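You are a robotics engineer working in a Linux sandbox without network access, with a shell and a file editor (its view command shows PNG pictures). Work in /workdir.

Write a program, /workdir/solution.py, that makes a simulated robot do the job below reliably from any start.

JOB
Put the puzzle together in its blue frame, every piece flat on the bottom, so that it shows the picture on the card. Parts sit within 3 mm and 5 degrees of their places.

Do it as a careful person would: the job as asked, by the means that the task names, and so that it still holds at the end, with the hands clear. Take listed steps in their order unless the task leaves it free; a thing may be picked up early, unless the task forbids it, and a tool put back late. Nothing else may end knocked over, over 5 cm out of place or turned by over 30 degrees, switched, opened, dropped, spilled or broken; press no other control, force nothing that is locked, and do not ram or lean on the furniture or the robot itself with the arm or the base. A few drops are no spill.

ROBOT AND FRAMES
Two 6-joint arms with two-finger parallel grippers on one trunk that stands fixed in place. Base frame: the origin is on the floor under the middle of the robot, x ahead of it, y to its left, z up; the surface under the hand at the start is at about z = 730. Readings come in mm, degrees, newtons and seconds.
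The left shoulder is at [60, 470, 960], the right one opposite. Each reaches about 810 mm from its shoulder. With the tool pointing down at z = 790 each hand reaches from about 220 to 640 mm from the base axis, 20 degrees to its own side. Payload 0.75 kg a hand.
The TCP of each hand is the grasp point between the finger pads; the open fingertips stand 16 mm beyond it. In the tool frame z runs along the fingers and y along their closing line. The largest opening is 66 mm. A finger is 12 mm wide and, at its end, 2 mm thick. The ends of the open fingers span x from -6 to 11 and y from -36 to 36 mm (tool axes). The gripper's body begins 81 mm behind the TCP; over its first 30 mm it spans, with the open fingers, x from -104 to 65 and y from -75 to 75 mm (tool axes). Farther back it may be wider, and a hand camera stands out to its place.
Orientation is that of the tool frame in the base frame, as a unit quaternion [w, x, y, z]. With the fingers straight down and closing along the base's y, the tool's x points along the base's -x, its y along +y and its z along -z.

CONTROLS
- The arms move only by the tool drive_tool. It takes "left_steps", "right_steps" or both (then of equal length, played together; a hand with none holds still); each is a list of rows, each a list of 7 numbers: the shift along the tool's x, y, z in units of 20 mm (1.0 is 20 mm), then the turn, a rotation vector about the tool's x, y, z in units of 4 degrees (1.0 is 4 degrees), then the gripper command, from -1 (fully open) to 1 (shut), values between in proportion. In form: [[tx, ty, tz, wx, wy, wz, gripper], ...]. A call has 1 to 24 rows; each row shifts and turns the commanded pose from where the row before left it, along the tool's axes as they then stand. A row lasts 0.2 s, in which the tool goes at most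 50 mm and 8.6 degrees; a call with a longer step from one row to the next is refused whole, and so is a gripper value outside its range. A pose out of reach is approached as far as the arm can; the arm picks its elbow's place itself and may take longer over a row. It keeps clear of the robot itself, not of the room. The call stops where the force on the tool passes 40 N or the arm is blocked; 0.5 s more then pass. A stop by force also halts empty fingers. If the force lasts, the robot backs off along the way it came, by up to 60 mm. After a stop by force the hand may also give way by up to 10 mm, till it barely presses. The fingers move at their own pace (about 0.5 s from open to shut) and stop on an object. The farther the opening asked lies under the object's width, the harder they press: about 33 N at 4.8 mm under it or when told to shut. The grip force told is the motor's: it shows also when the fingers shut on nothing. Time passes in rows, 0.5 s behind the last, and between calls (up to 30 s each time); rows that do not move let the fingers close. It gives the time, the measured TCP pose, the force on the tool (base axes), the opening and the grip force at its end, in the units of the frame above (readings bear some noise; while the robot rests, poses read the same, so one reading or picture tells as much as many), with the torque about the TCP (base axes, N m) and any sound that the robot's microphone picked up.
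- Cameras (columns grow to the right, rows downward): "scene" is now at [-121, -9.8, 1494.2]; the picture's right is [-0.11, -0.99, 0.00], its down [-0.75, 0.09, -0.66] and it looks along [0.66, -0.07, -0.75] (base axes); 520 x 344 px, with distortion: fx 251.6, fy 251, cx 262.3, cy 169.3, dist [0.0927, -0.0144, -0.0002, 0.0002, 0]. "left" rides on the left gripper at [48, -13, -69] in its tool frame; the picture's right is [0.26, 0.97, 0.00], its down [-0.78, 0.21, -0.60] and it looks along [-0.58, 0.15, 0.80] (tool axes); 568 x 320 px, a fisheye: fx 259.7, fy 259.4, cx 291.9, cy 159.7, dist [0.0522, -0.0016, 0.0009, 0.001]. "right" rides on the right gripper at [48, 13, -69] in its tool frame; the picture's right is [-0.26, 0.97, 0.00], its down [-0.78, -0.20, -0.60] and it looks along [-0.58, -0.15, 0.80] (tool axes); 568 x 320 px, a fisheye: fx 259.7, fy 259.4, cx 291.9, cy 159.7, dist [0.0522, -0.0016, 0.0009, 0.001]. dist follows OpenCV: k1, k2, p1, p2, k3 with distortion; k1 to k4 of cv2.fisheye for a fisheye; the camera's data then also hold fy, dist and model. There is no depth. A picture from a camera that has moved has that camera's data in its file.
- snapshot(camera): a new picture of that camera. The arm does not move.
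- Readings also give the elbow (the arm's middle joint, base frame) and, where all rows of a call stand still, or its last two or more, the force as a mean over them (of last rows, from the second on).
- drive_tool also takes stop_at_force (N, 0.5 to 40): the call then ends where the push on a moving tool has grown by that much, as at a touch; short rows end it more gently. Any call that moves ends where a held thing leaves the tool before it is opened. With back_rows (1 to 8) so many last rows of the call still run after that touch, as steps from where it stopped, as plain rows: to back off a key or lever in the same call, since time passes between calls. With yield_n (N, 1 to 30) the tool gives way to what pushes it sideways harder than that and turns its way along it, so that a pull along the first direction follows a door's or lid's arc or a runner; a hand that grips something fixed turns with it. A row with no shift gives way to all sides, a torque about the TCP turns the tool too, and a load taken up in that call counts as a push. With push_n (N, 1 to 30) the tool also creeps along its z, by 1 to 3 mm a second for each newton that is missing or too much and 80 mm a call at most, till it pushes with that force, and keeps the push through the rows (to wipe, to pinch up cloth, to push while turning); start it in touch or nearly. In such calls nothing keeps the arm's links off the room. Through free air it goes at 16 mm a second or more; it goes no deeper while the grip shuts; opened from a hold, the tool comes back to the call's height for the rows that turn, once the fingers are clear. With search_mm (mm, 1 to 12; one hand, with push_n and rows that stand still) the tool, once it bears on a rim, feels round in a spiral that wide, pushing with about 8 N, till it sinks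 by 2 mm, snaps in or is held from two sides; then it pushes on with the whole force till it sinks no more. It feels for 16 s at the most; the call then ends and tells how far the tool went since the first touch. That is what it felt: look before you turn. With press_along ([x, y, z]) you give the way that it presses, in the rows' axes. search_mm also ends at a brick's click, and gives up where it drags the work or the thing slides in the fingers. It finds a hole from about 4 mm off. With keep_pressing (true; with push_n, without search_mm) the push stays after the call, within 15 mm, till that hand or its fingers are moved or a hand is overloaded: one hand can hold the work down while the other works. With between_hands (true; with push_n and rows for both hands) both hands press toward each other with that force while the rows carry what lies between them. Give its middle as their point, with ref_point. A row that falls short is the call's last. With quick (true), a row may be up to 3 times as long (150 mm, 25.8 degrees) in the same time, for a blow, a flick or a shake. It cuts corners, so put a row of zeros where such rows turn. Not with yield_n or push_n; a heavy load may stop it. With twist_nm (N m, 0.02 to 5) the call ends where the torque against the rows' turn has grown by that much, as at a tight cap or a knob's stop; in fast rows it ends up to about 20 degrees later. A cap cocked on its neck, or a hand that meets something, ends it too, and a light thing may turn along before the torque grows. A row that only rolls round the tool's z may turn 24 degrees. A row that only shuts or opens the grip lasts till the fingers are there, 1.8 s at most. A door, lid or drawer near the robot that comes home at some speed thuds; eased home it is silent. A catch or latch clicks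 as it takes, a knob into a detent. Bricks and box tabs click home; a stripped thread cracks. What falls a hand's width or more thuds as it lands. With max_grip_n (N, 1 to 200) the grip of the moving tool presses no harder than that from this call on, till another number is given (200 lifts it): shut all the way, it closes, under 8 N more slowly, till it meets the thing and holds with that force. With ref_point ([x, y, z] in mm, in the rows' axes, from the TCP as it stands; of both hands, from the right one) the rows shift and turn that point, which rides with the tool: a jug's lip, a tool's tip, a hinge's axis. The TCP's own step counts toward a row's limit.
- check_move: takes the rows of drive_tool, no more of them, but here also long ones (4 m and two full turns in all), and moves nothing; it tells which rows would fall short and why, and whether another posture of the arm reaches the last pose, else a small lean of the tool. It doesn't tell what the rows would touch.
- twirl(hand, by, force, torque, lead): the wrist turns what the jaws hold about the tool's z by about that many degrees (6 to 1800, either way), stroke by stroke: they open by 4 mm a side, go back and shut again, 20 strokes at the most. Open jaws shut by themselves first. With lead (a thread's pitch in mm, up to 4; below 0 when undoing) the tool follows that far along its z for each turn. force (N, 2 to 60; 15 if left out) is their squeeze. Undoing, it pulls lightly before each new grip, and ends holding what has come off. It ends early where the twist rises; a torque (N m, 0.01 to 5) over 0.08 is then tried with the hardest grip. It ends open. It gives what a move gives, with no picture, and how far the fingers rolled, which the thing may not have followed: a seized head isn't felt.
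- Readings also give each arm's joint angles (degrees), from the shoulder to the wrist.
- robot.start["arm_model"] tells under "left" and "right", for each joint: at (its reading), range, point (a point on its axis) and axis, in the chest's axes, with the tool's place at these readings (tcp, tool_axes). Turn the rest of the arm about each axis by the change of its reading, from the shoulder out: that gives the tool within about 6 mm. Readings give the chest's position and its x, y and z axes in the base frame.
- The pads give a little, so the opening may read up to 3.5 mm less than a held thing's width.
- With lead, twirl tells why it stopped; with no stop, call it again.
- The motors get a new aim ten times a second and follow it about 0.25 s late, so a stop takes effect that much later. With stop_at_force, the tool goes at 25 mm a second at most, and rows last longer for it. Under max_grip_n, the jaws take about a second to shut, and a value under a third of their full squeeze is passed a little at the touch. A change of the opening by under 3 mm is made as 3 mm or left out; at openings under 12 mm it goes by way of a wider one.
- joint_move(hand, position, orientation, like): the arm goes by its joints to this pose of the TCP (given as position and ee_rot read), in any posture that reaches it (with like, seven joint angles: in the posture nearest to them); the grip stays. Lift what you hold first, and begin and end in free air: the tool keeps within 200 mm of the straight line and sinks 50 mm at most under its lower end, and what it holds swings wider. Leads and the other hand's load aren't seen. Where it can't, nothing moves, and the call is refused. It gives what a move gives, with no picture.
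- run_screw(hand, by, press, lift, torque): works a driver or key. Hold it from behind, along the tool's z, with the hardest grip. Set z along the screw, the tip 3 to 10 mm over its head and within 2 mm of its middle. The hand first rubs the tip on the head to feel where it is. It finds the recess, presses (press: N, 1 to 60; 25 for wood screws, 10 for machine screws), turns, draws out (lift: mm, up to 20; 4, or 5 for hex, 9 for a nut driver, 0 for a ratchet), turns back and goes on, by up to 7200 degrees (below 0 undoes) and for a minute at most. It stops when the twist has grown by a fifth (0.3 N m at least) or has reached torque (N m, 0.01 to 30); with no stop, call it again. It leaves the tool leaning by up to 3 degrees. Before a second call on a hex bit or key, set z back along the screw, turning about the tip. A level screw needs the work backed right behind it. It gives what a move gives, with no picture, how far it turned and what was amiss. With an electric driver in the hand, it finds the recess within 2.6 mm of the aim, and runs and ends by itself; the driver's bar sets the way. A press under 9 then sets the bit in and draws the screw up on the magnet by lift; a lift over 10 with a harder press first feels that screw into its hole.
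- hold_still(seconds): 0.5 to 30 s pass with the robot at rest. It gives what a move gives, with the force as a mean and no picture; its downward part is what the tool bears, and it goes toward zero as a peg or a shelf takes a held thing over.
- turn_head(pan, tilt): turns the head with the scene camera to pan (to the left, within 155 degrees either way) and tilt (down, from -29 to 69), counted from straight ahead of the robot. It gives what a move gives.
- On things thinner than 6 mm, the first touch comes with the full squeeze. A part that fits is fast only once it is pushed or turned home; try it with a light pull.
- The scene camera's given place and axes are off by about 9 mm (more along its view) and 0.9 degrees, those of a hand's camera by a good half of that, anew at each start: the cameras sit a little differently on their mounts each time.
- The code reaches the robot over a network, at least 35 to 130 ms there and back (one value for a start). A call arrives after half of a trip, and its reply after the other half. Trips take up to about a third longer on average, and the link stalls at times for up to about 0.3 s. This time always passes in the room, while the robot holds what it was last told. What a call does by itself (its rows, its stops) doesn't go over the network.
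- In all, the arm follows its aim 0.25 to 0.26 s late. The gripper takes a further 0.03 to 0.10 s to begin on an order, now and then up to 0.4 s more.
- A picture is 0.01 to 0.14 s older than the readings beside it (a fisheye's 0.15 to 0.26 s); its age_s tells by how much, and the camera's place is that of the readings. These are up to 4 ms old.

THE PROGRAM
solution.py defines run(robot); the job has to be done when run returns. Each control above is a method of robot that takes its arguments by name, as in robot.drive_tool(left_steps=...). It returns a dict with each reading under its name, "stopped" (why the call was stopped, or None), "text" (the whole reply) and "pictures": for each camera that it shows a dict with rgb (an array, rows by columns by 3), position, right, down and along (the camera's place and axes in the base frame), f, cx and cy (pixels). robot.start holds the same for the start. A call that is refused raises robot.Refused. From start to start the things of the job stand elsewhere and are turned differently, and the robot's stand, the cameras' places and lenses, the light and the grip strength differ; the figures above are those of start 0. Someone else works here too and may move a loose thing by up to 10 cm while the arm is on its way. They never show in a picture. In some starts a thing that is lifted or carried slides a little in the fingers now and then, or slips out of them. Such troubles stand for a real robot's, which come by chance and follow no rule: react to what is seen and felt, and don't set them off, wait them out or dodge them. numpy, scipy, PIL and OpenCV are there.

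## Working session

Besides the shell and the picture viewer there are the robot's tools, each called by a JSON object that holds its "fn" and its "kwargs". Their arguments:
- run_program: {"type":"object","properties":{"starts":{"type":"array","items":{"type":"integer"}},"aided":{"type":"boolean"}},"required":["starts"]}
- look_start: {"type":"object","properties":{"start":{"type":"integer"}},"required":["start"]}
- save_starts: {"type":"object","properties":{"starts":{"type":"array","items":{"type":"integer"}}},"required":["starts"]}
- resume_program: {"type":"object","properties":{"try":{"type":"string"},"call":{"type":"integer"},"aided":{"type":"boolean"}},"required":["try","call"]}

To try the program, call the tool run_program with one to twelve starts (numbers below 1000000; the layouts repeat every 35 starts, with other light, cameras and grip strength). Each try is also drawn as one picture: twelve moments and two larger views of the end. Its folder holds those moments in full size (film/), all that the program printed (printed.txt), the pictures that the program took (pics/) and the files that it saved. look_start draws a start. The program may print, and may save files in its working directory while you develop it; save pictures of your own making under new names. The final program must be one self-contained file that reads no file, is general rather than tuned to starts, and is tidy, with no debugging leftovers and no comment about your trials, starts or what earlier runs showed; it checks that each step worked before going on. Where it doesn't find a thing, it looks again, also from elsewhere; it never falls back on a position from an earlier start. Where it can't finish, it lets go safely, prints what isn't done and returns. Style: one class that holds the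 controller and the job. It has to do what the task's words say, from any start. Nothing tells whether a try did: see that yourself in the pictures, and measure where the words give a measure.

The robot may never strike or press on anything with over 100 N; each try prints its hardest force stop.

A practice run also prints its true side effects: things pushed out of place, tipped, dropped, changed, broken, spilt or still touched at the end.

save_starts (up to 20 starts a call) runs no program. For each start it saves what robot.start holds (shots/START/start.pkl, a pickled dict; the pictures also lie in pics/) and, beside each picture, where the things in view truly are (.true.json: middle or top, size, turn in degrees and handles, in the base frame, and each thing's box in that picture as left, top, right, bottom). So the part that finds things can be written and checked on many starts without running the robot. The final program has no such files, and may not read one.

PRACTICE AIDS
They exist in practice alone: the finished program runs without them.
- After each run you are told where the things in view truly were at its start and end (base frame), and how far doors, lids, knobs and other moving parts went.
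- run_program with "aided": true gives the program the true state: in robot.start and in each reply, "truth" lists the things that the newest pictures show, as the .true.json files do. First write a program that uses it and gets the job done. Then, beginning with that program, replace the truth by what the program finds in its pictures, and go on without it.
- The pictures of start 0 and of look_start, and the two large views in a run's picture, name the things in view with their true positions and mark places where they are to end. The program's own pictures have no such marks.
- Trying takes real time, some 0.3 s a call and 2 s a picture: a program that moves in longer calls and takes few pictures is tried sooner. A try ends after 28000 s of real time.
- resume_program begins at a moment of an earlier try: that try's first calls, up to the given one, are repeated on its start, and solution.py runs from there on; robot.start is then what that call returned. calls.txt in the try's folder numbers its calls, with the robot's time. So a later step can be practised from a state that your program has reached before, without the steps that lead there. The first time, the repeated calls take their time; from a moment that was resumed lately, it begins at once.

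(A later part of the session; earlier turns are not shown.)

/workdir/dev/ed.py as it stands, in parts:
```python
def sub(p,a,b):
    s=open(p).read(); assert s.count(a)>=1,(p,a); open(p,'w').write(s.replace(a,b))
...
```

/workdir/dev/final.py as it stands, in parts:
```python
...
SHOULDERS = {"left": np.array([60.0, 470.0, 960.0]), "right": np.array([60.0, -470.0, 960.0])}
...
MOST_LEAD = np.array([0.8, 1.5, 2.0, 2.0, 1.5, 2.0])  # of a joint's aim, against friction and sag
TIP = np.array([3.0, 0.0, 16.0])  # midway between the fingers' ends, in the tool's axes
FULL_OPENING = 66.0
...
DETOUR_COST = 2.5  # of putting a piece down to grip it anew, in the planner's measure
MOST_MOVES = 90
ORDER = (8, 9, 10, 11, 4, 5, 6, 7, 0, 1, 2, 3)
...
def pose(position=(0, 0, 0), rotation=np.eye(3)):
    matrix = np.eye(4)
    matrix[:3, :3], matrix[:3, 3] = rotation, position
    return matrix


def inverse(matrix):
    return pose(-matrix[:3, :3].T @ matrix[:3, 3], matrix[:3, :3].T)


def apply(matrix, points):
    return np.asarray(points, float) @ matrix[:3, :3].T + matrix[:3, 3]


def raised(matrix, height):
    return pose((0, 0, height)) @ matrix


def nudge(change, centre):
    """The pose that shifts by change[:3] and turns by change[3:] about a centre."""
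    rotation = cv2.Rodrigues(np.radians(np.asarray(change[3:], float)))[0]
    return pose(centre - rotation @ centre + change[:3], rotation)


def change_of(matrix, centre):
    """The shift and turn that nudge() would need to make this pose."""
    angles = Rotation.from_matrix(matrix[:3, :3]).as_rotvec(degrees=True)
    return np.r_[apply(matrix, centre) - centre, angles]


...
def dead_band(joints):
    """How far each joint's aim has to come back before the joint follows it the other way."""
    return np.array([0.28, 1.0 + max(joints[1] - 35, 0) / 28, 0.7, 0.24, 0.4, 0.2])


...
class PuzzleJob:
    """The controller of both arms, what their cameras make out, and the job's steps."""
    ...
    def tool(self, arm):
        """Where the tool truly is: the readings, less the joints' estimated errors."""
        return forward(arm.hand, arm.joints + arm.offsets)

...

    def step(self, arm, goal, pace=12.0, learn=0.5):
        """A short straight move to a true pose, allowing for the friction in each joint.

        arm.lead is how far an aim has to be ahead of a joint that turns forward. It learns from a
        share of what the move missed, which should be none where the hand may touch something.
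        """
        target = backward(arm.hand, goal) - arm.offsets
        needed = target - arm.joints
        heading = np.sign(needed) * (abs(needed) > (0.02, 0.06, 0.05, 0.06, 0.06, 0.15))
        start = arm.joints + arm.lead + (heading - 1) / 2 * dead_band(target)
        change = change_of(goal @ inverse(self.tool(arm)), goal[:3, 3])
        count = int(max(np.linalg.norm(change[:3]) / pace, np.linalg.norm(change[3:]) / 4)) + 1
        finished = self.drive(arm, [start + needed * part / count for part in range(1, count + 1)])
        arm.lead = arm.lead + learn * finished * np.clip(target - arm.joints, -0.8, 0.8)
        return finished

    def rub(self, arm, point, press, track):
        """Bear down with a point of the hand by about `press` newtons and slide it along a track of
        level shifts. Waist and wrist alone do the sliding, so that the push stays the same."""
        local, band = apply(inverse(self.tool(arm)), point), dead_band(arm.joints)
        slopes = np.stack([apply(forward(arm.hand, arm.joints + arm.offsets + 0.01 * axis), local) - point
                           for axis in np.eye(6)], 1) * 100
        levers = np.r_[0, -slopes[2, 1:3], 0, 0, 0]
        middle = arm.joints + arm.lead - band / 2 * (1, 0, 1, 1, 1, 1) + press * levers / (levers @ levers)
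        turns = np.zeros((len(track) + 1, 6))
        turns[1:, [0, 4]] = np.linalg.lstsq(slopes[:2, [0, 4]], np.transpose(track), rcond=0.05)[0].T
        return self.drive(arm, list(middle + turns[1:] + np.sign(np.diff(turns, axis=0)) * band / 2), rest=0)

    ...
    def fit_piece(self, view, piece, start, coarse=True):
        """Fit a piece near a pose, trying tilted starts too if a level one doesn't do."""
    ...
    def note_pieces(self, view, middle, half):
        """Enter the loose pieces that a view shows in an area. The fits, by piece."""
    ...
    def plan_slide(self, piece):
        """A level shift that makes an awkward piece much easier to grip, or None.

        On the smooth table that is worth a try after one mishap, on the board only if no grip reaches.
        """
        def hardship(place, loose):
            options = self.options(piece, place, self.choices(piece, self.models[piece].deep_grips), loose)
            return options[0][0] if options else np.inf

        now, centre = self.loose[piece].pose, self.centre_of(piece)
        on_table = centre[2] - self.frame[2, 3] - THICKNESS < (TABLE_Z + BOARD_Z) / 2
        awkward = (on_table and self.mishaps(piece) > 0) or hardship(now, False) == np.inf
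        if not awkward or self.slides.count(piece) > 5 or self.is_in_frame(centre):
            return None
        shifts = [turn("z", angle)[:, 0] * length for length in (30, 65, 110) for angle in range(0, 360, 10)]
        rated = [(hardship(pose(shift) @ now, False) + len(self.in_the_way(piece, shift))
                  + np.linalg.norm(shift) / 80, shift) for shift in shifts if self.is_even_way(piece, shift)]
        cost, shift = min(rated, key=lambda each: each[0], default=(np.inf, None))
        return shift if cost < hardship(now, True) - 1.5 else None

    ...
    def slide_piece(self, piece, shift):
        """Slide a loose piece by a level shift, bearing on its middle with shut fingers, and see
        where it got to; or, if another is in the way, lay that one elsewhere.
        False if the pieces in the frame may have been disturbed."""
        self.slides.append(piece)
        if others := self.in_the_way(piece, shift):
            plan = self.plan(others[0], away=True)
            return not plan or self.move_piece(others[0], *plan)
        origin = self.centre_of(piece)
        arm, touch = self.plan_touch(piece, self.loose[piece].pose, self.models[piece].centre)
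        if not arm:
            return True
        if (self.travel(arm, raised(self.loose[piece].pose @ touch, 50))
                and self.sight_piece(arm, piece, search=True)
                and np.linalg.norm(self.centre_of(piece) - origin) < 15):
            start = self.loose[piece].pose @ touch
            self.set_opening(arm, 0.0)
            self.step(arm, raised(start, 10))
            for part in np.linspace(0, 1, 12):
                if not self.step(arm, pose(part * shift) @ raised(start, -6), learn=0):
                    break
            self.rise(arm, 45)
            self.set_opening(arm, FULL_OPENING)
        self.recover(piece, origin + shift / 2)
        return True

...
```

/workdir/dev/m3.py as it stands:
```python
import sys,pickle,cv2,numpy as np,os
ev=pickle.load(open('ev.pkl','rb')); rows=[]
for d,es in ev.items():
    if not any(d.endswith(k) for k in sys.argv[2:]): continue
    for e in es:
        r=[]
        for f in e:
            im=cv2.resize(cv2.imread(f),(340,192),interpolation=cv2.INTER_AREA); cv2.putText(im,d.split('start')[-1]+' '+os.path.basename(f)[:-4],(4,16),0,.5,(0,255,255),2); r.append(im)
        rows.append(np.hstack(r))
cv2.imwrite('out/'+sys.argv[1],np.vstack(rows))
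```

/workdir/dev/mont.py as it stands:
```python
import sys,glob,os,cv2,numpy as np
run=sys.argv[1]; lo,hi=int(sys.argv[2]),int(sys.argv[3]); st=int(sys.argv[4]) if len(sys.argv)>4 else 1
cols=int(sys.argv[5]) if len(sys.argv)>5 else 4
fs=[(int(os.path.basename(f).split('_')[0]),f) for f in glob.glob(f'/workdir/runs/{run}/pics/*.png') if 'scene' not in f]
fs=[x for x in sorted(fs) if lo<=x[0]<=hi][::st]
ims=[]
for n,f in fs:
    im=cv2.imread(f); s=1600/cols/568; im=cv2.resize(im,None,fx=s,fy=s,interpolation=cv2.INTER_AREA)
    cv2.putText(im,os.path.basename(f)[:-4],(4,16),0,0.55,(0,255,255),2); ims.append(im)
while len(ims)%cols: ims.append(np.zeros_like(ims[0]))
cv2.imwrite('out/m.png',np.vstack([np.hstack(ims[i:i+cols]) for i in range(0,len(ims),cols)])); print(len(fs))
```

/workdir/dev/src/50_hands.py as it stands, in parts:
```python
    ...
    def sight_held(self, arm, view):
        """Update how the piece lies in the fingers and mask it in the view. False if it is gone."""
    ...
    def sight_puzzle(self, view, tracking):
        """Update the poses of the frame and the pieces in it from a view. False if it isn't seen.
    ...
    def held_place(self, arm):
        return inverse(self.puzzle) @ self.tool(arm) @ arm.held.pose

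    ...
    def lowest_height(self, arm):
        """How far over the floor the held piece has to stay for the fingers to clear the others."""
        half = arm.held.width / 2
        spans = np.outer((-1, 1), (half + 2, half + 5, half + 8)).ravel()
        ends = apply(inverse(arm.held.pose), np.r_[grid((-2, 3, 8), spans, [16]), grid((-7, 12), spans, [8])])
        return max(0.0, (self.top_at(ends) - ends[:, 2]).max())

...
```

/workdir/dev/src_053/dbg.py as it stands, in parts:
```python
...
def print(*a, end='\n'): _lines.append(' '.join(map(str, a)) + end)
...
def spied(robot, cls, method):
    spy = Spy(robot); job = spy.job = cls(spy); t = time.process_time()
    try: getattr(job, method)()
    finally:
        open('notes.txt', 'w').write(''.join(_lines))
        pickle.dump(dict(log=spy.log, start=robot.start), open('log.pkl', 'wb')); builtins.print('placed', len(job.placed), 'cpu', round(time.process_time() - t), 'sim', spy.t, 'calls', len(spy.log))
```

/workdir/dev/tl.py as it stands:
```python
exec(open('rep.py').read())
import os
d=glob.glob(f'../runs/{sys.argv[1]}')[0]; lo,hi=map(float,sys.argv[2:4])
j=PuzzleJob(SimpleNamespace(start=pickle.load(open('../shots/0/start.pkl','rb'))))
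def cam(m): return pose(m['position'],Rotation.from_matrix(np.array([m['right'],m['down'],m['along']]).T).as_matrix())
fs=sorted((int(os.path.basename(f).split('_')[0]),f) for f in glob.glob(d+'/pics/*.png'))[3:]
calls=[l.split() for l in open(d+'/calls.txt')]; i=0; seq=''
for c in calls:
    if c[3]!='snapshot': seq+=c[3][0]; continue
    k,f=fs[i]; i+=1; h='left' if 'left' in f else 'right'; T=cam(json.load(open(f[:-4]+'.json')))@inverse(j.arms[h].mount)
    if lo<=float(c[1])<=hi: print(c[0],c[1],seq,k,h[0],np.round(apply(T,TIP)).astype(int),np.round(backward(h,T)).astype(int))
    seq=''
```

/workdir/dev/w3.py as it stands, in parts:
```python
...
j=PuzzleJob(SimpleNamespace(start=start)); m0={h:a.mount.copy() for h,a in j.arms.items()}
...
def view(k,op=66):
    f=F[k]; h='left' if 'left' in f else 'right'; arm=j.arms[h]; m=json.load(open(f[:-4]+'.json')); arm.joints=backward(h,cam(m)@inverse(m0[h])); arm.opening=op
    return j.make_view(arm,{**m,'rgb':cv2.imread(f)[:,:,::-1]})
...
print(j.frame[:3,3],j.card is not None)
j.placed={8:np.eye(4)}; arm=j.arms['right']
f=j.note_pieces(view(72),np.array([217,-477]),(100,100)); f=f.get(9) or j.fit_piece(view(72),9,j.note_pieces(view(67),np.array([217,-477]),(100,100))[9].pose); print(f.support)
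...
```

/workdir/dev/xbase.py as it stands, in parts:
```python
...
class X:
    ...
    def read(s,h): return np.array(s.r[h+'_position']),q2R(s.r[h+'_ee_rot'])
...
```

{"fn": "resume_program", "kwargs": {"try": "054_start153002", "call": 84}}

```text
start 153002: the program ran to its end; ended at 123 s after 0 calls; force stops 0; side effects: none; picture: runs/055_start153002/film.png
truly, at the start (base frame, mm): puzzle piece middle [232.0, 236.0, 747.0], turned 6.0 degrees; puzzle piece middle [225.0, 120.0, 747.0], turned 104.0 degrees; puzzle piece middle [357.0, -268.0, 747.0], turned 81.0 degrees; puzzle piece middle [406.0, 127.0, 747.0], turned -74.0 degrees; puzzle piece middle [512.0, -434.0, 744.0], turned 73.0 degrees; puzzle piece middle [308.0, -471.0, 743.0], turned -136.0 degrees; puzzle piece middle [480.0, 115.0, 747.0], turned -91.0 degrees; puzzle piece middle [330.0, -385.0, 747.0], turned 98.0 degrees; puzzle piece middle [521.0, 198.0, 744.0], turned -175.0 degrees; puzzle piece middle [303.0, 338.0, 738.0], turned -47.0 degrees; puzzle piece middle [467.0, -303.0, 747.0], turned -60.0 degrees; puzzle piece middle [261.0, -303.0, 747.0], turned -135.0 degrees; puzzle frame middle [330.0, -75.0, 745.0], turned -90.0 degrees; cream project board middle [330.0, -75.0, 737.0], turned -90.0 degrees; harbour picture card middle [631.0, -29.0, 841.0], turned -89.0 degrees
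truly, at the end (base frame, mm): puzzle piece middle [232.0, 236.0, 747.0], turned 6.0 degrees; puzzle piece middle [225.0, 120.0, 747.0], turned 104.0 degrees; puzzle piece middle [380.0, -6.0, 752.0], turned -90.0 degrees; puzzle piece middle [406.0, 127.0, 747.0], turned -74.0 degrees; puzzle piece middle [512.0, -434.0, 744.0], turned 73.0 degrees; puzzle piece middle [230.0, -494.0, 738.0], turned -169.0 degrees; puzzle piece middle [480.0, 115.0, 747.0], turned -91.0 degrees; puzzle piece middle [330.0, -385.0, 747.0], turned 98.0 degrees; puzzle piece middle [521.0, 198.0, 744.0], turned -175.0 degrees; puzzle piece middle [303.0, 338.0, 738.0], turned -47.0 degrees; puzzle piece middle [467.0, -303.0, 747.0], turned -60.0 degrees; puzzle piece middle [261.0, -303.0, 747.0], turned -135.0 degrees; box of coloured card middle [195.0, -880.0, 769.0], turned 180.0 degrees; puzzle frame middle [330.0, -75.0, 745.0], turned -90.0 degrees; cream project board middle [330.0, -75.0, 737.0], turned -90.0 degrees
None
time_s: 123.3
right_position: [238.8, -501.5, 775.1]
right_ee_rot: [-0.157, 0.026, 0.987, 0.002]
right_ft_force: [-4.5, 0.8, 3.1]
right_torque: [-0.03, 0.2, 0.01]
right_gripper_width: 0.0
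right_finger_force: 17.0
right_joint angles: [-8.0, 12.5, 0.0, 143.9, -2.7, 41.6, -2.7]
right_elbow: [182.0, -487.1, 1240.0]
right joints allow a turn about the tool's z of: [170.0, -170.0]
```

{"fn": "resume_program", "kwargs": {"try": "054_start153002", "call": 85}}

```text
start 153002: the program ran to its end; ended at 125 s after 0 calls; force stops 1, the hardest at 59 N; side effects: puzzle b3 is still touched; picture: runs/056_start153002/film.png
truly, at the start (base frame, mm): puzzle piece middle [232.0, 236.0, 747.0], turned 6.0 degrees; puzzle piece middle [225.0, 120.0, 747.0], turned 104.0 degrees; puzzle piece middle [357.0, -268.0, 747.0], turned 81.0 degrees; puzzle piece middle [406.0, 127.0, 747.0], turned -74.0 degrees; puzzle piece middle [512.0, -434.0, 744.0], turned 73.0 degrees; puzzle piece middle [308.0, -471.0, 743.0], turned -136.0 degrees; puzzle piece middle [480.0, 115.0, 747.0], turned -91.0 degrees; puzzle piece middle [330.0, -385.0, 747.0], turned 98.0 degrees; puzzle piece middle [521.0, 198.0, 744.0], turned -175.0 degrees; puzzle piece middle [303.0, 338.0, 738.0], turned -47.0 degrees; puzzle piece middle [467.0, -303.0, 747.0], turned -60.0 degrees; puzzle piece middle [261.0, -303.0, 747.0], turned -135.0 degrees; puzzle frame middle [330.0, -75.0, 745.0], turned -90.0 degrees; cream project board middle [330.0, -75.0, 737.0], turned -90.0 degrees; harbour picture card middle [631.0, -29.0, 841.0], turned -89.0 degrees
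truly, at the end (base frame, mm): puzzle piece middle [232.0, 236.0, 747.0], turned 6.0 degrees; puzzle piece middle [225.0, 120.0, 747.0], turned 104.0 degrees; puzzle piece middle [380.0, -6.0, 752.0], turned -90.0 degrees; puzzle piece middle [406.0, 127.0, 747.0], turned -74.0 degrees; puzzle piece middle [512.0, -434.0, 744.0], turned 73.0 degrees; puzzle piece middle [230.0, -495.0, 738.0], turned -169.0 degrees; puzzle piece middle [480.0, 115.0, 747.0], turned -91.0 degrees; puzzle piece middle [330.0, -385.0, 747.0], turned 98.0 degrees; puzzle piece middle [521.0, 198.0, 744.0], turned -175.0 degrees; puzzle piece middle [303.0, 338.0, 738.0], turned -47.0 degrees; puzzle piece middle [467.0, -303.0, 747.0], turned -60.0 degrees; puzzle piece middle [261.0, -303.0, 747.0], turned -135.0 degrees; box of coloured card middle [195.0, -880.0, 769.0], turned 180.0 degrees; puzzle frame middle [330.0, -75.0, 745.0], turned -90.0 degrees; cream project board middle [330.0, -75.0, 737.0], turned -90.0 degrees
stopped in row 3 (right hand): the force on the tool passed its limit at 59 N (the readings are from after the stop); the commanded pose is now the measured one
time_s: 124.6
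right_position: [239.6, -501.3, 765.0]
right_ee_rot: [-0.157, 0.025, 0.987, 0.005]
right_ft_force: [0.4, 0.4, 3.6]
right_torque: [-0.04, 0.11, 0.01]
right_gripper_width: 0.4
right_finger_force: 1.1
right_joint angles: [-8.2, 15.0, 0.0, 143.7, -2.4, 39.5, -3.2]
right_elbow: [194.0, -489.1, 1234.0]
right joints allow a turn about the tool's z of: [180.0, -170.0]
stops so far: 1, the hardest at 59 N
stopped in row 3 (right hand): the force on the tool passed its limit at 59 N (the readings are from after the stop); the commanded pose is now the measured one
```

```bash
cd /workdir/dev; cp final_053.py ../solution.py; python m3.py m.png 144033 146030 163024
```

```text
(no output)
```

View /workdir/dev/out/m.png

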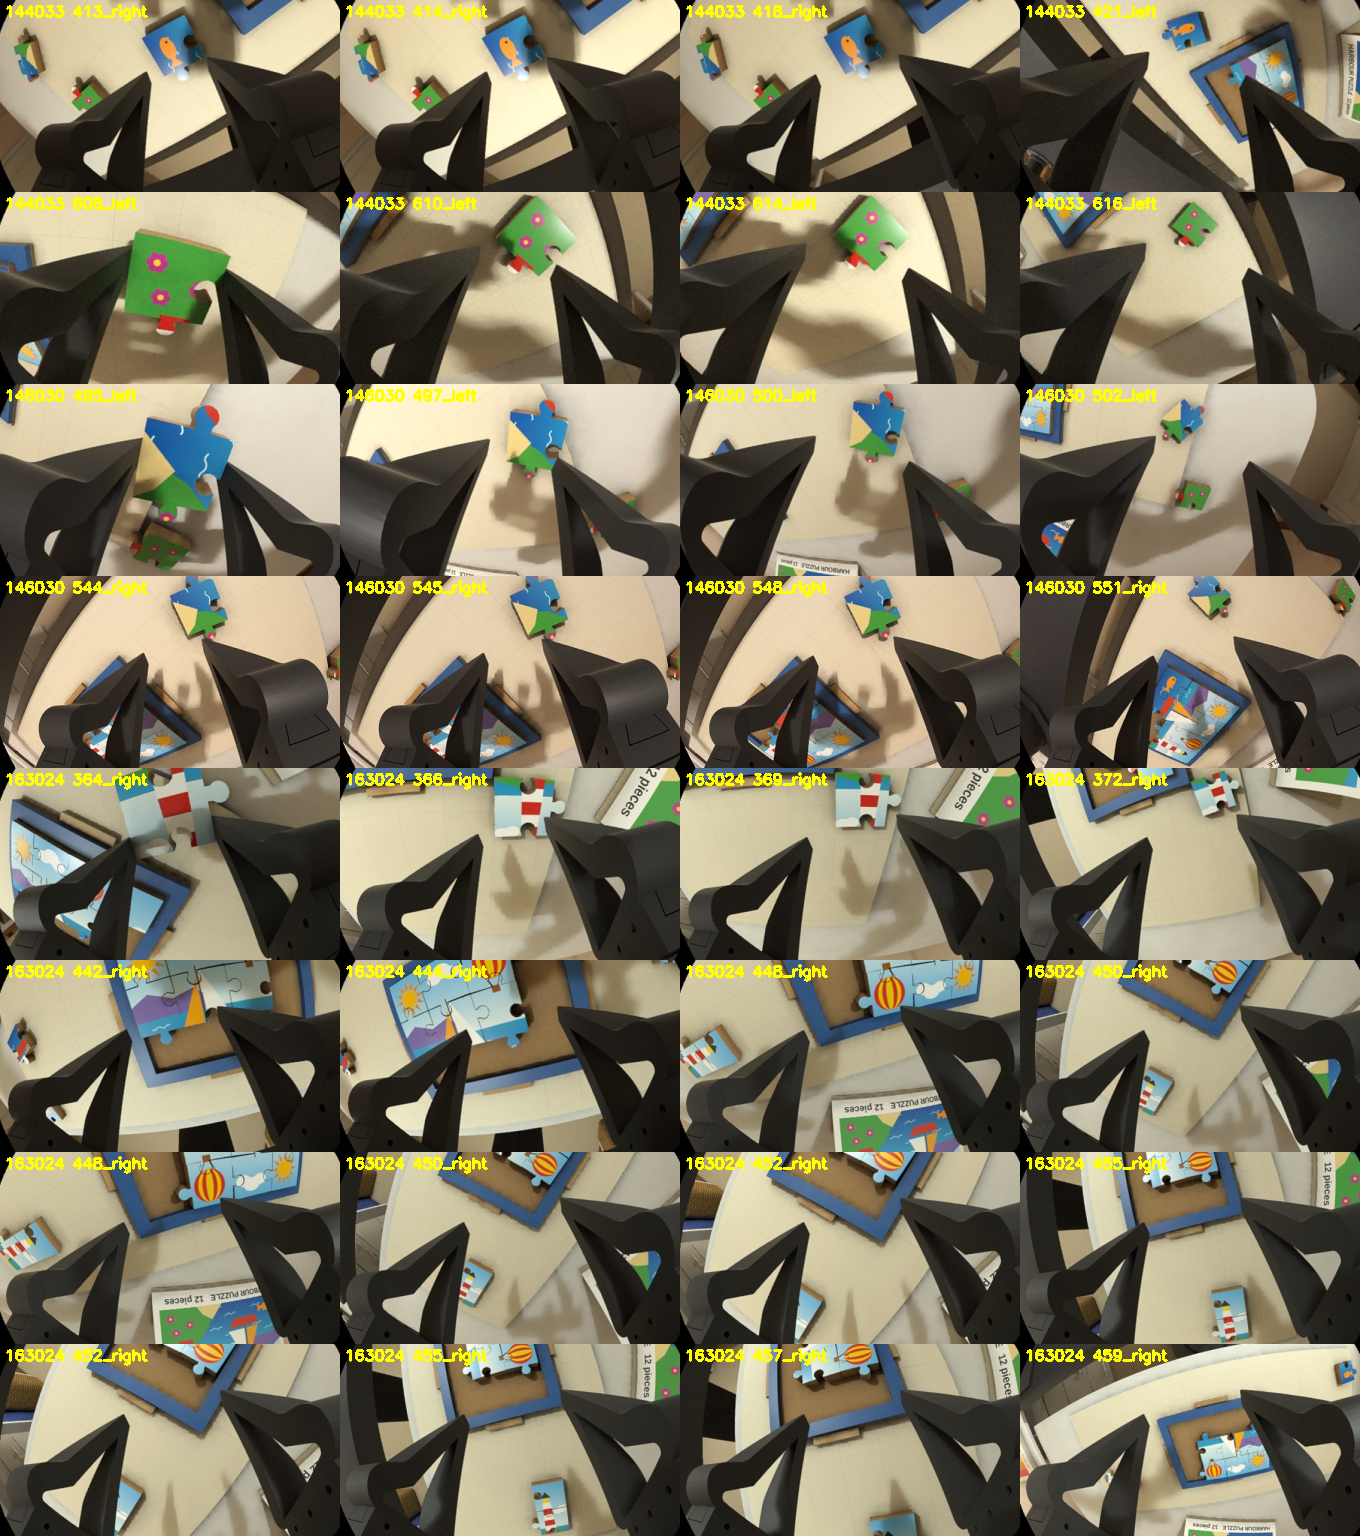

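```bash
cd /workdir/dev; grep -n "def slide_piece" -A32 src/60_job.py; cat > /tmp/e.py <<'E'
from ed import *
sub(M,'''    def step(self, arm, goal, pace=12.0, learn=0.5):''','''    def give(self, arm):
        """Roughly how many mm the hand yields upward per newton; a folded arm is far stiffer."""
        return (np.linalg.norm((self.tool(arm)[:3, 3] - SHOULDERS[arm.hand])[:2]) / 520) ** 2

    def step(self, arm, goal, pace=12.0, learn=0.5):''')
sub(M,'''        count = int(max(np.linalg.norm(change[:3]) / pace, np.linalg.norm(change[3:]) / 4)) + 1
''','''        count = 1 + int(max(np.linalg.norm(change[:3]) / pace, np.linalg.norm(change[3:]) / 4,
                            -change[2] / self.give(arm) / PUSH_PER_ROW))
''')
sub(M,'''"""Bear down with a point of the hand by about `press` newtons and slide it along a track of
        level shifts.''','''"""Bear down with a point of the hand, aiming `press` mm lower, and slide it along a track of
        level shifts.''')
sub(H,'''TIP = np.array''','''PUSH_PER_ROW = 16.0  # newtons that one row of a descent may add if the hand meets something
TIP = np.array''')
sub(J,'''            self.step(arm, raised(start, 10))
''','''            self.step(arm, raised(start, 10))
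            pressed = raised(start, -min(1 + 5 * self.give(arm), 6))
''')
sub(J,'''pose(part * shift) @ raised(start, -6), learn=0):
''','''pose(part * shift) @ pressed, learn=0):
                    self.slides += [piece] * MOST_SLIDES
''')
sub(J,'''where it got to; or, if another is in the way, lay that one elsewhere.
        False if''','''where it got to; or, if another is in the way, lay that one elsewhere. A slide that was
        stopped isn't tried again. False if''')
sub(P,"self.slides.count(piece) > 5","self.slides.count(piece) >= MOST_SLIDES")
sub(H,"MOST_MOVES = 90","MOST_MOVES, MOST_SLIDES = 90, 6  # in all, and of one piece")
E
python < /tmp/e.py; python fin.py; diff final_053.py final.py
cat > e6.py <<'E'
def run(robot):
    robot.start['pictures']={h:robot.snapshot(camera=h)['pictures'][h] for h in ('left','right')}
    def go(self):
        self.failures.append((9,'right',0)); self.placed[8]=np.eye(4)
        global MOST_MOVES; MOST_MOVES=4
        self.run()
        for e in self.robot.log:
            if e['name']=='drive_tool' and abs(e['rep']['right_ft_force'][2])>9: builtins.print(e['t'],e['rep']['right_position'],e['rep']['right_ft_force'])
    PuzzleJob.go=go; spied(robot,PuzzleJob,'go')
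E
./mk.sh e6.py; python tl.py 054_start163024 385 480; python mont.py 054_start163024 372 480 4 5
```

```text
185:    def slide_piece(self, piece, shift):
186-        """Slide a loose piece by a level shift, bearing on its middle with shut fingers, and see
187-        where it got to; or, if another is in the way, lay that one elsewhere.
188-        False if the pieces in the frame may have been disturbed."""
189-        self.slides.append(piece)
190-        if others := self.in_the_way(piece, shift):
191-            plan = self.plan(others[0], away=True)
192-            return not plan or self.move_piece(others[0], *plan)
193-        origin = self.centre_of(piece)
194-        arm, touch = self.plan_touch(piece, self.loose[piece].pose, self.models[piece].centre)
195-        self.note("== slide", piece, arm and arm.hand, origin, shift, arm and np.degrees(np.arccos(-touch[2, 2])).round())
196-        if not arm:
197-            return True
198-        if (self.travel(arm, raised(self.loose[piece].pose @ touch, 50))
199-                and self.sight_piece(arm, piece, search=True)
200-                and np.linalg.norm(self.centre_of(piece) - origin) < 15):
201-            start = self.loose[piece].pose @ touch
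202-            self.set_opening(arm, 0.0)
203-            self.step(arm, raised(start, 10))
204-            for part in np.linspace(0, 1, 12):
205-                if not self.step(arm, pose(part * shift) @ raised(start, -6), learn=0):
206-                    break
207-                self.note("  slid", apply(self.tool(arm), TIP) - apply(start, TIP))
208-            self.rise(arm, 45)
209-            self.set_opening(arm, FULL_OPENING)
210-        self.recover(piece, origin + shift / 2)
211-        return True
212-
213-    def refuge(self, arm):
214-        """The easiest resting pose for the held piece, or None."""
215-        centre = self.models[arm.held.piece].centre
216-        rests = [pose(spot, turn("z", yaw)) @ pose(-centre)
217-                 for spot in self.resting_places(arm.held.piece)[::3] for yaw in range(0, 360, 45)]
unused ['BORDER_CONSTANT', 'INTER_LINEAR', '__init__']
1911 lines 107 over 100
22a23
> PUSH_PER_ROW = 16.0  # newtons that one row of a descent may add if the hand meets something
49c50
< MOST_MOVES = 90
---
> MOST_MOVES, MOST_SLIDES = 90, 6  # in all, and of one piece
490a492,495
>     def give(self, arm):
>         """Roughly how many mm the hand yields upward per newton; a folded arm is far stiffer."""
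>         return (np.linalg.norm((self.tool(arm)[:3, 3] - SHOULDERS[arm.hand])[:2]) / 520) ** 2
> 
502c507,508
<         count = int(max(np.linalg.norm(change[:3]) / pace, np.linalg.norm(change[3:]) / 4)) + 1
---
>         count = 1 + int(max(np.linalg.norm(change[:3]) / pace, np.linalg.norm(change[3:]) / 4,
>                             -change[2] / self.give(arm) / PUSH_PER_ROW))
508c514
<         """Bear down with a point of the hand by about `press` newtons and slide it along a track of
---
>         """Bear down with a point of the hand, aiming `press` mm lower, and slide it along a track of
1290c1296
<         if not awkward or self.slides.count(piece) > 5 or self.is_in_frame(centre):
---
>         if not awkward or self.slides.count(piece) >= MOST_SLIDES or self.is_in_frame(centre):
1820,1821c1826,1827
<         where it got to; or, if another is in the way, lay that one elsewhere.
<         False if the pieces in the frame may have been disturbed."""
---
>         where it got to; or, if another is in the way, lay that one elsewhere. A slide that was
>         stopped isn't tried again. False if the pieces in the frame may have been disturbed."""
1835a1842
>             pressed = raised(start, -min(1 + 5 * self.give(arm), 6))
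1837c1844,1845
<                 if not self.step(arm, pose(part * shift) @ raised(start, -6), learn=0):
---
>                 if not self.step(arm, pose(part * shift) @ pressed, learn=0):
>                     self.slides += [piece] * MOST_SLIDES
315 385.4 dd 353 r [ 566 -150  796] [ 31  46  68   4  48 167]
317 387.3 d 355 r [ 566 -153  761] [ 31  50  67   4  47 166]
319 388.6 d 357 r [ 568 -153  747] [ 31  52  68   4  44 166]
321 389.6 d 359 r [ 566 -154  744] [ 31  52  68   4  44 166]
323 390.7 d 361 r [ 566 -154  746] [ 31  52  67   4  45 166]
326 393.4 dd 364 r [ 566 -155  776] [ 31  49  67   3  49 166]
328 396.8 d 366 r [ 537 -222  793] [28 42 76 -4 56 96]
331 399.2 dd 369 r [ 535 -225  809] [28 40 76 -4 58 96]
333 401.9 d 372 r [ 522 -240  884] [ 21  32  75  13  69 106]
337 412.2 ddd 376 r [ 545 -216  804] [  30   41   74   -7   56 -154]
339 414.1 d 378 r [ 544 -216  766] [  30   45   76   -6   51 -154]
341 415.6 d 380 r [ 543 -216  750] [  30   47   76   -6   50 -154]
344 418.2 dd 383 r [ 541 -217  780] [  29   44   75   -5   55 -155]
347 427.9 dd 387 r [ 428 -161  792] [ 36  34  91  10  51 117]
349 429.4 d 389 r [ 431 -158  784] [ 36  35  91  10  49 117]
351 430.9 d 391 r [ 429 -158  775] [ 36  36  91  10  49 117]
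353 433.0 d 393 r [ 428 -159  771] [ 36  36  91  10  49 117]
355 436.4 d 395 r [ 428 -160  767] [ 36  37  91  10  48 117]
357 437.6 d 397 r [ 428 -160  765] [ 36  37  91  10  48 117]
359 439.4 d 399 r [ 428 -159  759] [ 36  38  92  11  47 117]
361 440.6 d 401 r [ 428 -159  759] [ 36  38  92  11  47 117]
364 443.1 dd 404 r [ 423 -161  788] [ 37  34  91  10  52 118]
365 443.2  405 r [ 423 -161  788] [ 37  34  91  10  52 118]
367 445.4 d 407 r [414 -38 819] [ 47  42  71  11  58 130]
369 447.1 d 410 r [ 419 -139  817] [ 37  30  93  15  50 116]
371 451.0 d 412 r [ 440 -141  825] [37 48 58  8 87 34]
373 452.8 d 414 r [ 493 -167  793] [32 59 43  7 92 30]
374 452.9  415 r [ 493 -167  793] [32 59 43  7 92 30]
377 457.1 dd 418 r [ 407 -149  828] [41 37 78  3 72 39]
379 459.5 d 420 r [ 410 -159  782] [37 39 84 12 63 26]
381 460.9 d 422 r [ 410 -156  765] [37 41 84 13 61 25]
383 462.0 d 424 r [ 409 -156  764] [37 41 83 13 61 25]
385 463.2 d 426 r [ 407 -159  769] [35 38 89 19 55 18]
387 464.5 d 428 r [ 408 -153  761] [35 38 92 21 50 16]
390 467.6 dd 431 r [ 405 -153  790] [35 35 91 21 55 17]
392 471.4 d 434 r [ 476 -398  784] [ 15  30 100 -11  53 -71]
397 476.7 dddd 439 r [ 475 -399  781] [ 15  31 100 -12  53 -70]
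398 476.8  440 r [ 475 -399  781] [ 15  31 100 -12  53 -70]
12
```

{"fn": "resume_program", "kwargs": {"try": "054_start153002", "call": 82}}

```text
start 153002: the program ran to its end; ended at 346 s after 172 calls; force stops 0; side effects: none; picture: runs/057_start153002/film.png
truly, at the start (base frame, mm): puzzle piece middle [232.0, 236.0, 747.0], turned 6.0 degrees; puzzle piece middle [225.0, 120.0, 747.0], turned 104.0 degrees; puzzle piece middle [357.0, -268.0, 747.0], turned 81.0 degrees; puzzle piece middle [406.0, 127.0, 747.0], turned -74.0 degrees; puzzle piece middle [512.0, -434.0, 744.0], turned 73.0 degrees; puzzle piece middle [308.0, -471.0, 743.0], turned -136.0 degrees; puzzle piece middle [480.0, 115.0, 747.0], turned -91.0 degrees; puzzle piece middle [330.0, -385.0, 747.0], turned 98.0 degrees; puzzle piece middle [521.0, 198.0, 744.0], turned -175.0 degrees; puzzle piece middle [303.0, 338.0, 738.0], turned -47.0 degrees; puzzle piece middle [467.0, -303.0, 747.0], turned -60.0 degrees; puzzle piece middle [261.0, -303.0, 747.0], turned -135.0 degrees; puzzle frame middle [330.0, -75.0, 745.0], turned -90.0 degrees; cream project board middle [330.0, -75.0, 737.0], turned -90.0 degrees; harbour picture card middle [631.0, -29.0, 841.0], turned -89.0 degrees
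truly, at the end (base frame, mm): puzzle piece middle [232.0, 236.0, 747.0], turned 6.0 degrees; puzzle piece middle [225.0, 120.0, 747.0], turned 104.0 degrees; puzzle piece middle [380.0, -5.0, 752.0], turned -90.0 degrees; puzzle piece middle [407.0, 127.0, 747.0], turned -74.0 degrees; puzzle piece middle [512.0, -434.0, 744.0], turned 73.0 degrees; puzzle piece middle [374.0, -49.0, 752.0], turned -89.0 degrees; puzzle piece middle [480.0, 115.0, 747.0], turned -91.0 degrees; puzzle piece middle [330.0, -385.0, 747.0], turned 98.0 degrees; puzzle piece middle [381.0, -99.0, 752.0], turned -90.0 degrees; puzzle piece middle [303.0, 338.0, 738.0], turned -47.0 degrees; puzzle piece middle [467.0, -303.0, 747.0], turned -60.0 degrees; puzzle piece middle [261.0, -303.0, 747.0], turned -135.0 degrees
placed 3 cpu 23 sim 345.9 calls 170
```

View /workdir/dev/out/m.png

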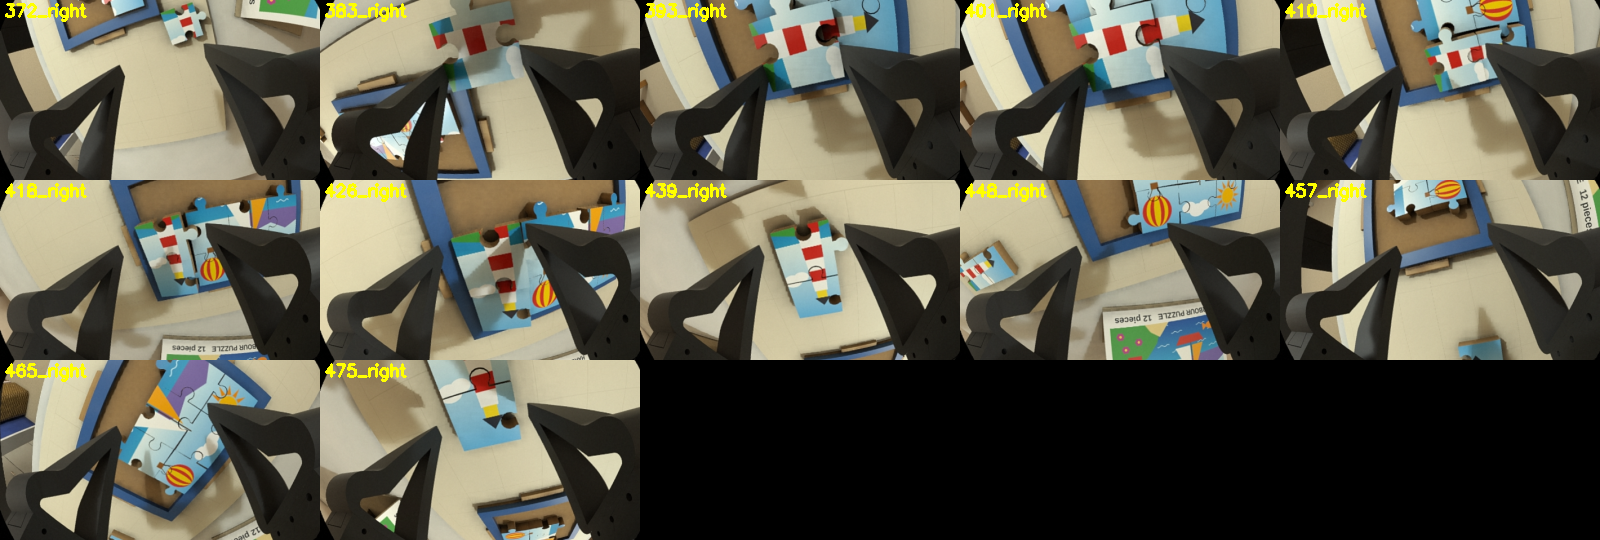

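```bash
cd /workdir/dev; grep -E "slid|==|STOP" ../runs/057*/notes.txt | head -50 | cut -c1-150; python mont.py 054_start163024 399 412 1 3
```

```text
195.5 == piece 9 right [1. 0.] 25.0 True [ 242.96 -499.23  749.85]
223.6 == piece 9 right [-0. -1.] 10.0 False [ 401.24 -261.    755.26]
271.7 == piece 10 left [-1. -0.] 18.0 True [526.82 200.35 750.46]
306.4 == piece 10 right [-1. -0.] 10.0 False [ 323.66 -120.37  760.89]
7
```

View /workdir/dev/out/m.png

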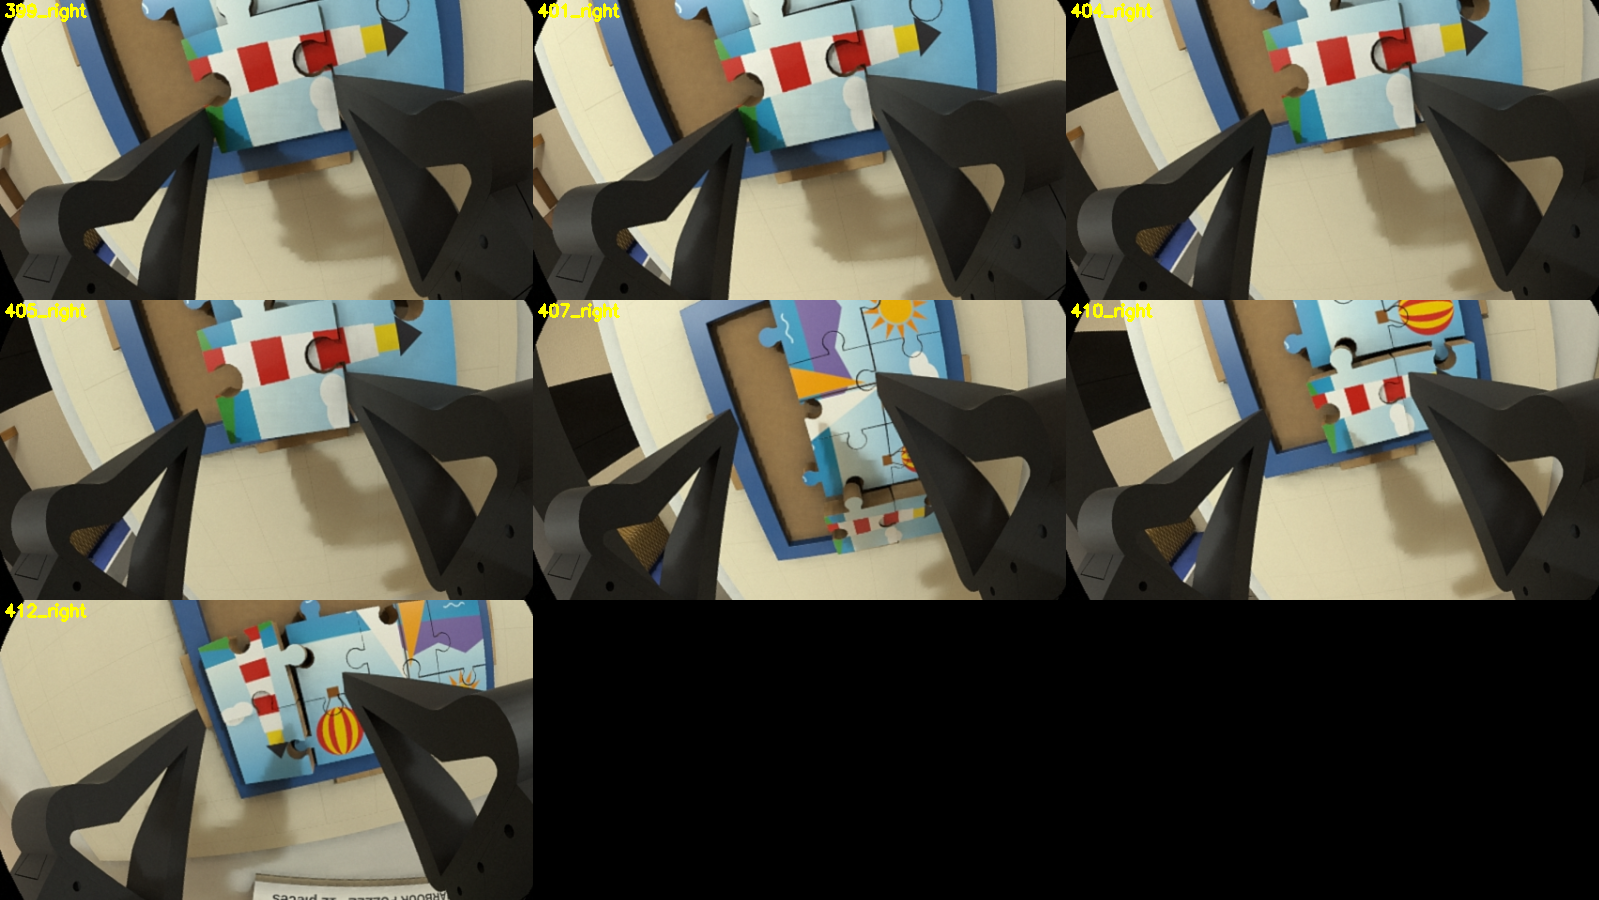

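{"fn": "save_starts", "kwargs": {"starts": [163024]}}

```text
shots/163024: start.pkl, pics/000_scene.true.json, pics/000_right.true.json, pics/000_left.true.json
```

```bash
cd /workdir/dev; python - <<'E'
s=open('w3.py').read()
s=s[:s.index("j.placed={8")].replace('137026','163024').replace('047_','054_')
s+='''j.placed={p:np.eye(4) for p in (8,9,10,11,4,5,6)}; arm=j.arms['right']; W=52.2
f=j.note_pieces(view(376),np.array([545,-216]),(100,100))[7]; f=j.fit_piece(view(378),7,f.pose); f=j.fit_piece(view(380),7,f.pose); print(f.support)
arm.held=SimpleNamespace(piece=7,width=W,pose=inverse(j.tool(arm))@f.pose)
print(j.sight_held(arm,view(383,W-1))); j.puzzle=j.frame
for k in (387,389,391,393,395,397,399,401):
    v=view(k,W-1); ok=j.sight_held(arm,v),j.sight_puzzle(v,k>387)
    print(k,ok,change_of(j.held_place(arm),j.models[7].centre),change_of(j.placed[11],j.models[11].centre)[[0,1,5]],'tip',apply(inverse(arm.held.pose),np.array([[-2,W/2,16],[8,W/2,16.]])).ravel(),'lowest',round(j.lowest_height(arm),1))
arm.aim=arm.joints+arm.lead-dead_band(arm.joints)/2; arm.command=1-2*(W-7)/66; j.arms['left'].parked=True; j.loose={}
pickle.dump(dict(arms=j.arms,frame=j.frame,puzzle=j.puzzle,card=j.card,loose=j.loose,placed=j.placed),open('wedge3.pkl','wb'))
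held=arm.held; v=view(404,held.width+9)
for a in range(-36,37,12):
    st=j.tool(arm)@nudge((0,4.5,0,0,a,0),TIP)@held.pose
    f=j.fit_piece(v,7,st,coarse=False); print(a,round(f.support,2),change_of(inverse(j.tool(arm))@f.pose@inverse(held.pose),TIP),change_of(inverse(j.puzzle)@f.pose,j.models[7].centre))
'''
open('w5.py','w').write(s)
E
python w5.py; grep -n "def move_piece" -A24 src/60_job.py
```

```text
[np.True_, np.True_]
[433.53 -75.12 759.92] True
0.96
True
387 (True, True) [ 1.7  -0.12 36.68  0.05 -0.1   0.45] [-0.37  0.73 -0.04] tip [87.72 25.64 -5.01 77.87 25.59 -3.3 ] lowest 5.0
389 (True, True) [-1.64  2.45 29.31  0.67  0.3   0.06] [-0.58  0.72 -0.15] tip [87.72 25.62 -5.08 77.87 25.58 -3.37] lowest 5.1
391 (True, True) [-0.87  0.84 20.04  0.1   0.07 -0.04] [-0.52  0.75 -0.21] tip [87.72 25.62 -5.1  77.87 25.58 -3.38] lowest 5.1
393 (True, True) [-0.04 -0.2  15.86 -0.24 -0.17 -0.06] [-0.52  0.74 -0.23] tip [87.72 25.62 -5.09 77.86 25.58 -3.37] lowest 5.1
395 (True, True) [-0.01 -1.11 12.36 -0.47 -0.08 -0.39] [-0.02 -1.05  0.23] tip [87.72 25.62 -5.1  77.87 25.58 -3.4 ] lowest 5.1
397 (True, True) [ 0.79 -0.19  9.61 -0.21 -0.36 -0.06] [ 0.13 -0.64  1.13] tip [87.71 25.63 -5.06 77.86 25.58 -3.34] lowest 5.1
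399 (True, True) [-0.15 -0.55  3.68 -0.25 -0.07 -0.23] [-1.14 -0.13  1.73] tip [87.69 25.64 -5.02 77.84 25.59 -3.29] lowest 5.0
401 (True, True) [-0.14 -0.55  3.62 -0.23 -0.13 -0.16] [-1.24 -0.11  1.9 ] tip [87.69 25.64 -5.04 77.84 25.59 -3.3 ] lowest 5.1
-36 0.57 [-0.06  4.32  2.38  1.91 -8.77  1.51] [ 0.74 -1.01 28.49 -3.39 -9.49 -0.79]
-24 0.88 [ 0.49  4.68  2.1  -5.09 -0.91  1.1 ] [ 0.69 -0.96 30.05  3.53 -1.6  -1.68]
-12 0.89 [ 0.49  4.68  2.09 -5.13 -0.74  1.11] [ 0.7  -0.96 30.09  3.56 -1.42 -1.69]
0 0.88 [ 0.51  4.69  2.07 -5.17 -0.55  1.11] [ 0.7  -0.95 30.14  3.6  -1.24 -1.7 ]
12 0.88 [ 0.52  4.7   2.06 -5.2  -0.41  1.12] [ 0.7  -0.95 30.16  3.63 -1.1  -1.72]
24 0.89 [ 0.52  4.7   2.06 -5.22 -0.26  1.12] [ 0.71 -0.94 30.2   3.65 -0.95 -1.73]
36 0.27 [ 0.    5.59 -5.61 -0.16 34.3   5.71] [ 6.22  1.11 41.72 -2.32 33.51 -5.92]
154:    def move_piece(self, piece, arm, grip, rest):
155-        """Take a piece into the frame or to a resting pose, and see what became of it.
156-        False if the pieces in the frame may have been disturbed."""
157-        origin = self.centre_of(piece)
158-        clear = not self.is_in_frame(origin)
159-        self.note("== piece", piece, arm.hand, grip.facing, np.degrees(np.arccos(-grip.tool[2, 2])).round(), rest is not None, origin)
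160-        if not self.pick(arm, piece, grip):
161-            if piece not in self.loose:
162-                self.recover(piece, origin)
163-            return clear
164-        self.checks.clear()
165-        if rest is None and self.insert(arm):
166-            clear &= self.release(arm)
167-            clear &= self.settle(arm, piece, self.loose[piece].pose, tolerance=4.0)
168-            if piece not in self.placed:
169-                self.failures.append((piece, arm.hand, id(grip)))
170-            return clear
171-        if rest is None:
172-            self.note("INSERT FAILED")
173-            self.failures.append((piece, arm.hand, id(grip)))
174-            self.rise(arm, 30)
175-            clear, rest = False, self.refuge(arm) if self.sight_held(arm, self.look(arm)) else None
176-        rested = rest is not None and self.put_down(arm, rest)
177-        if not rested:
178-            self.put_down_here(arm)
```

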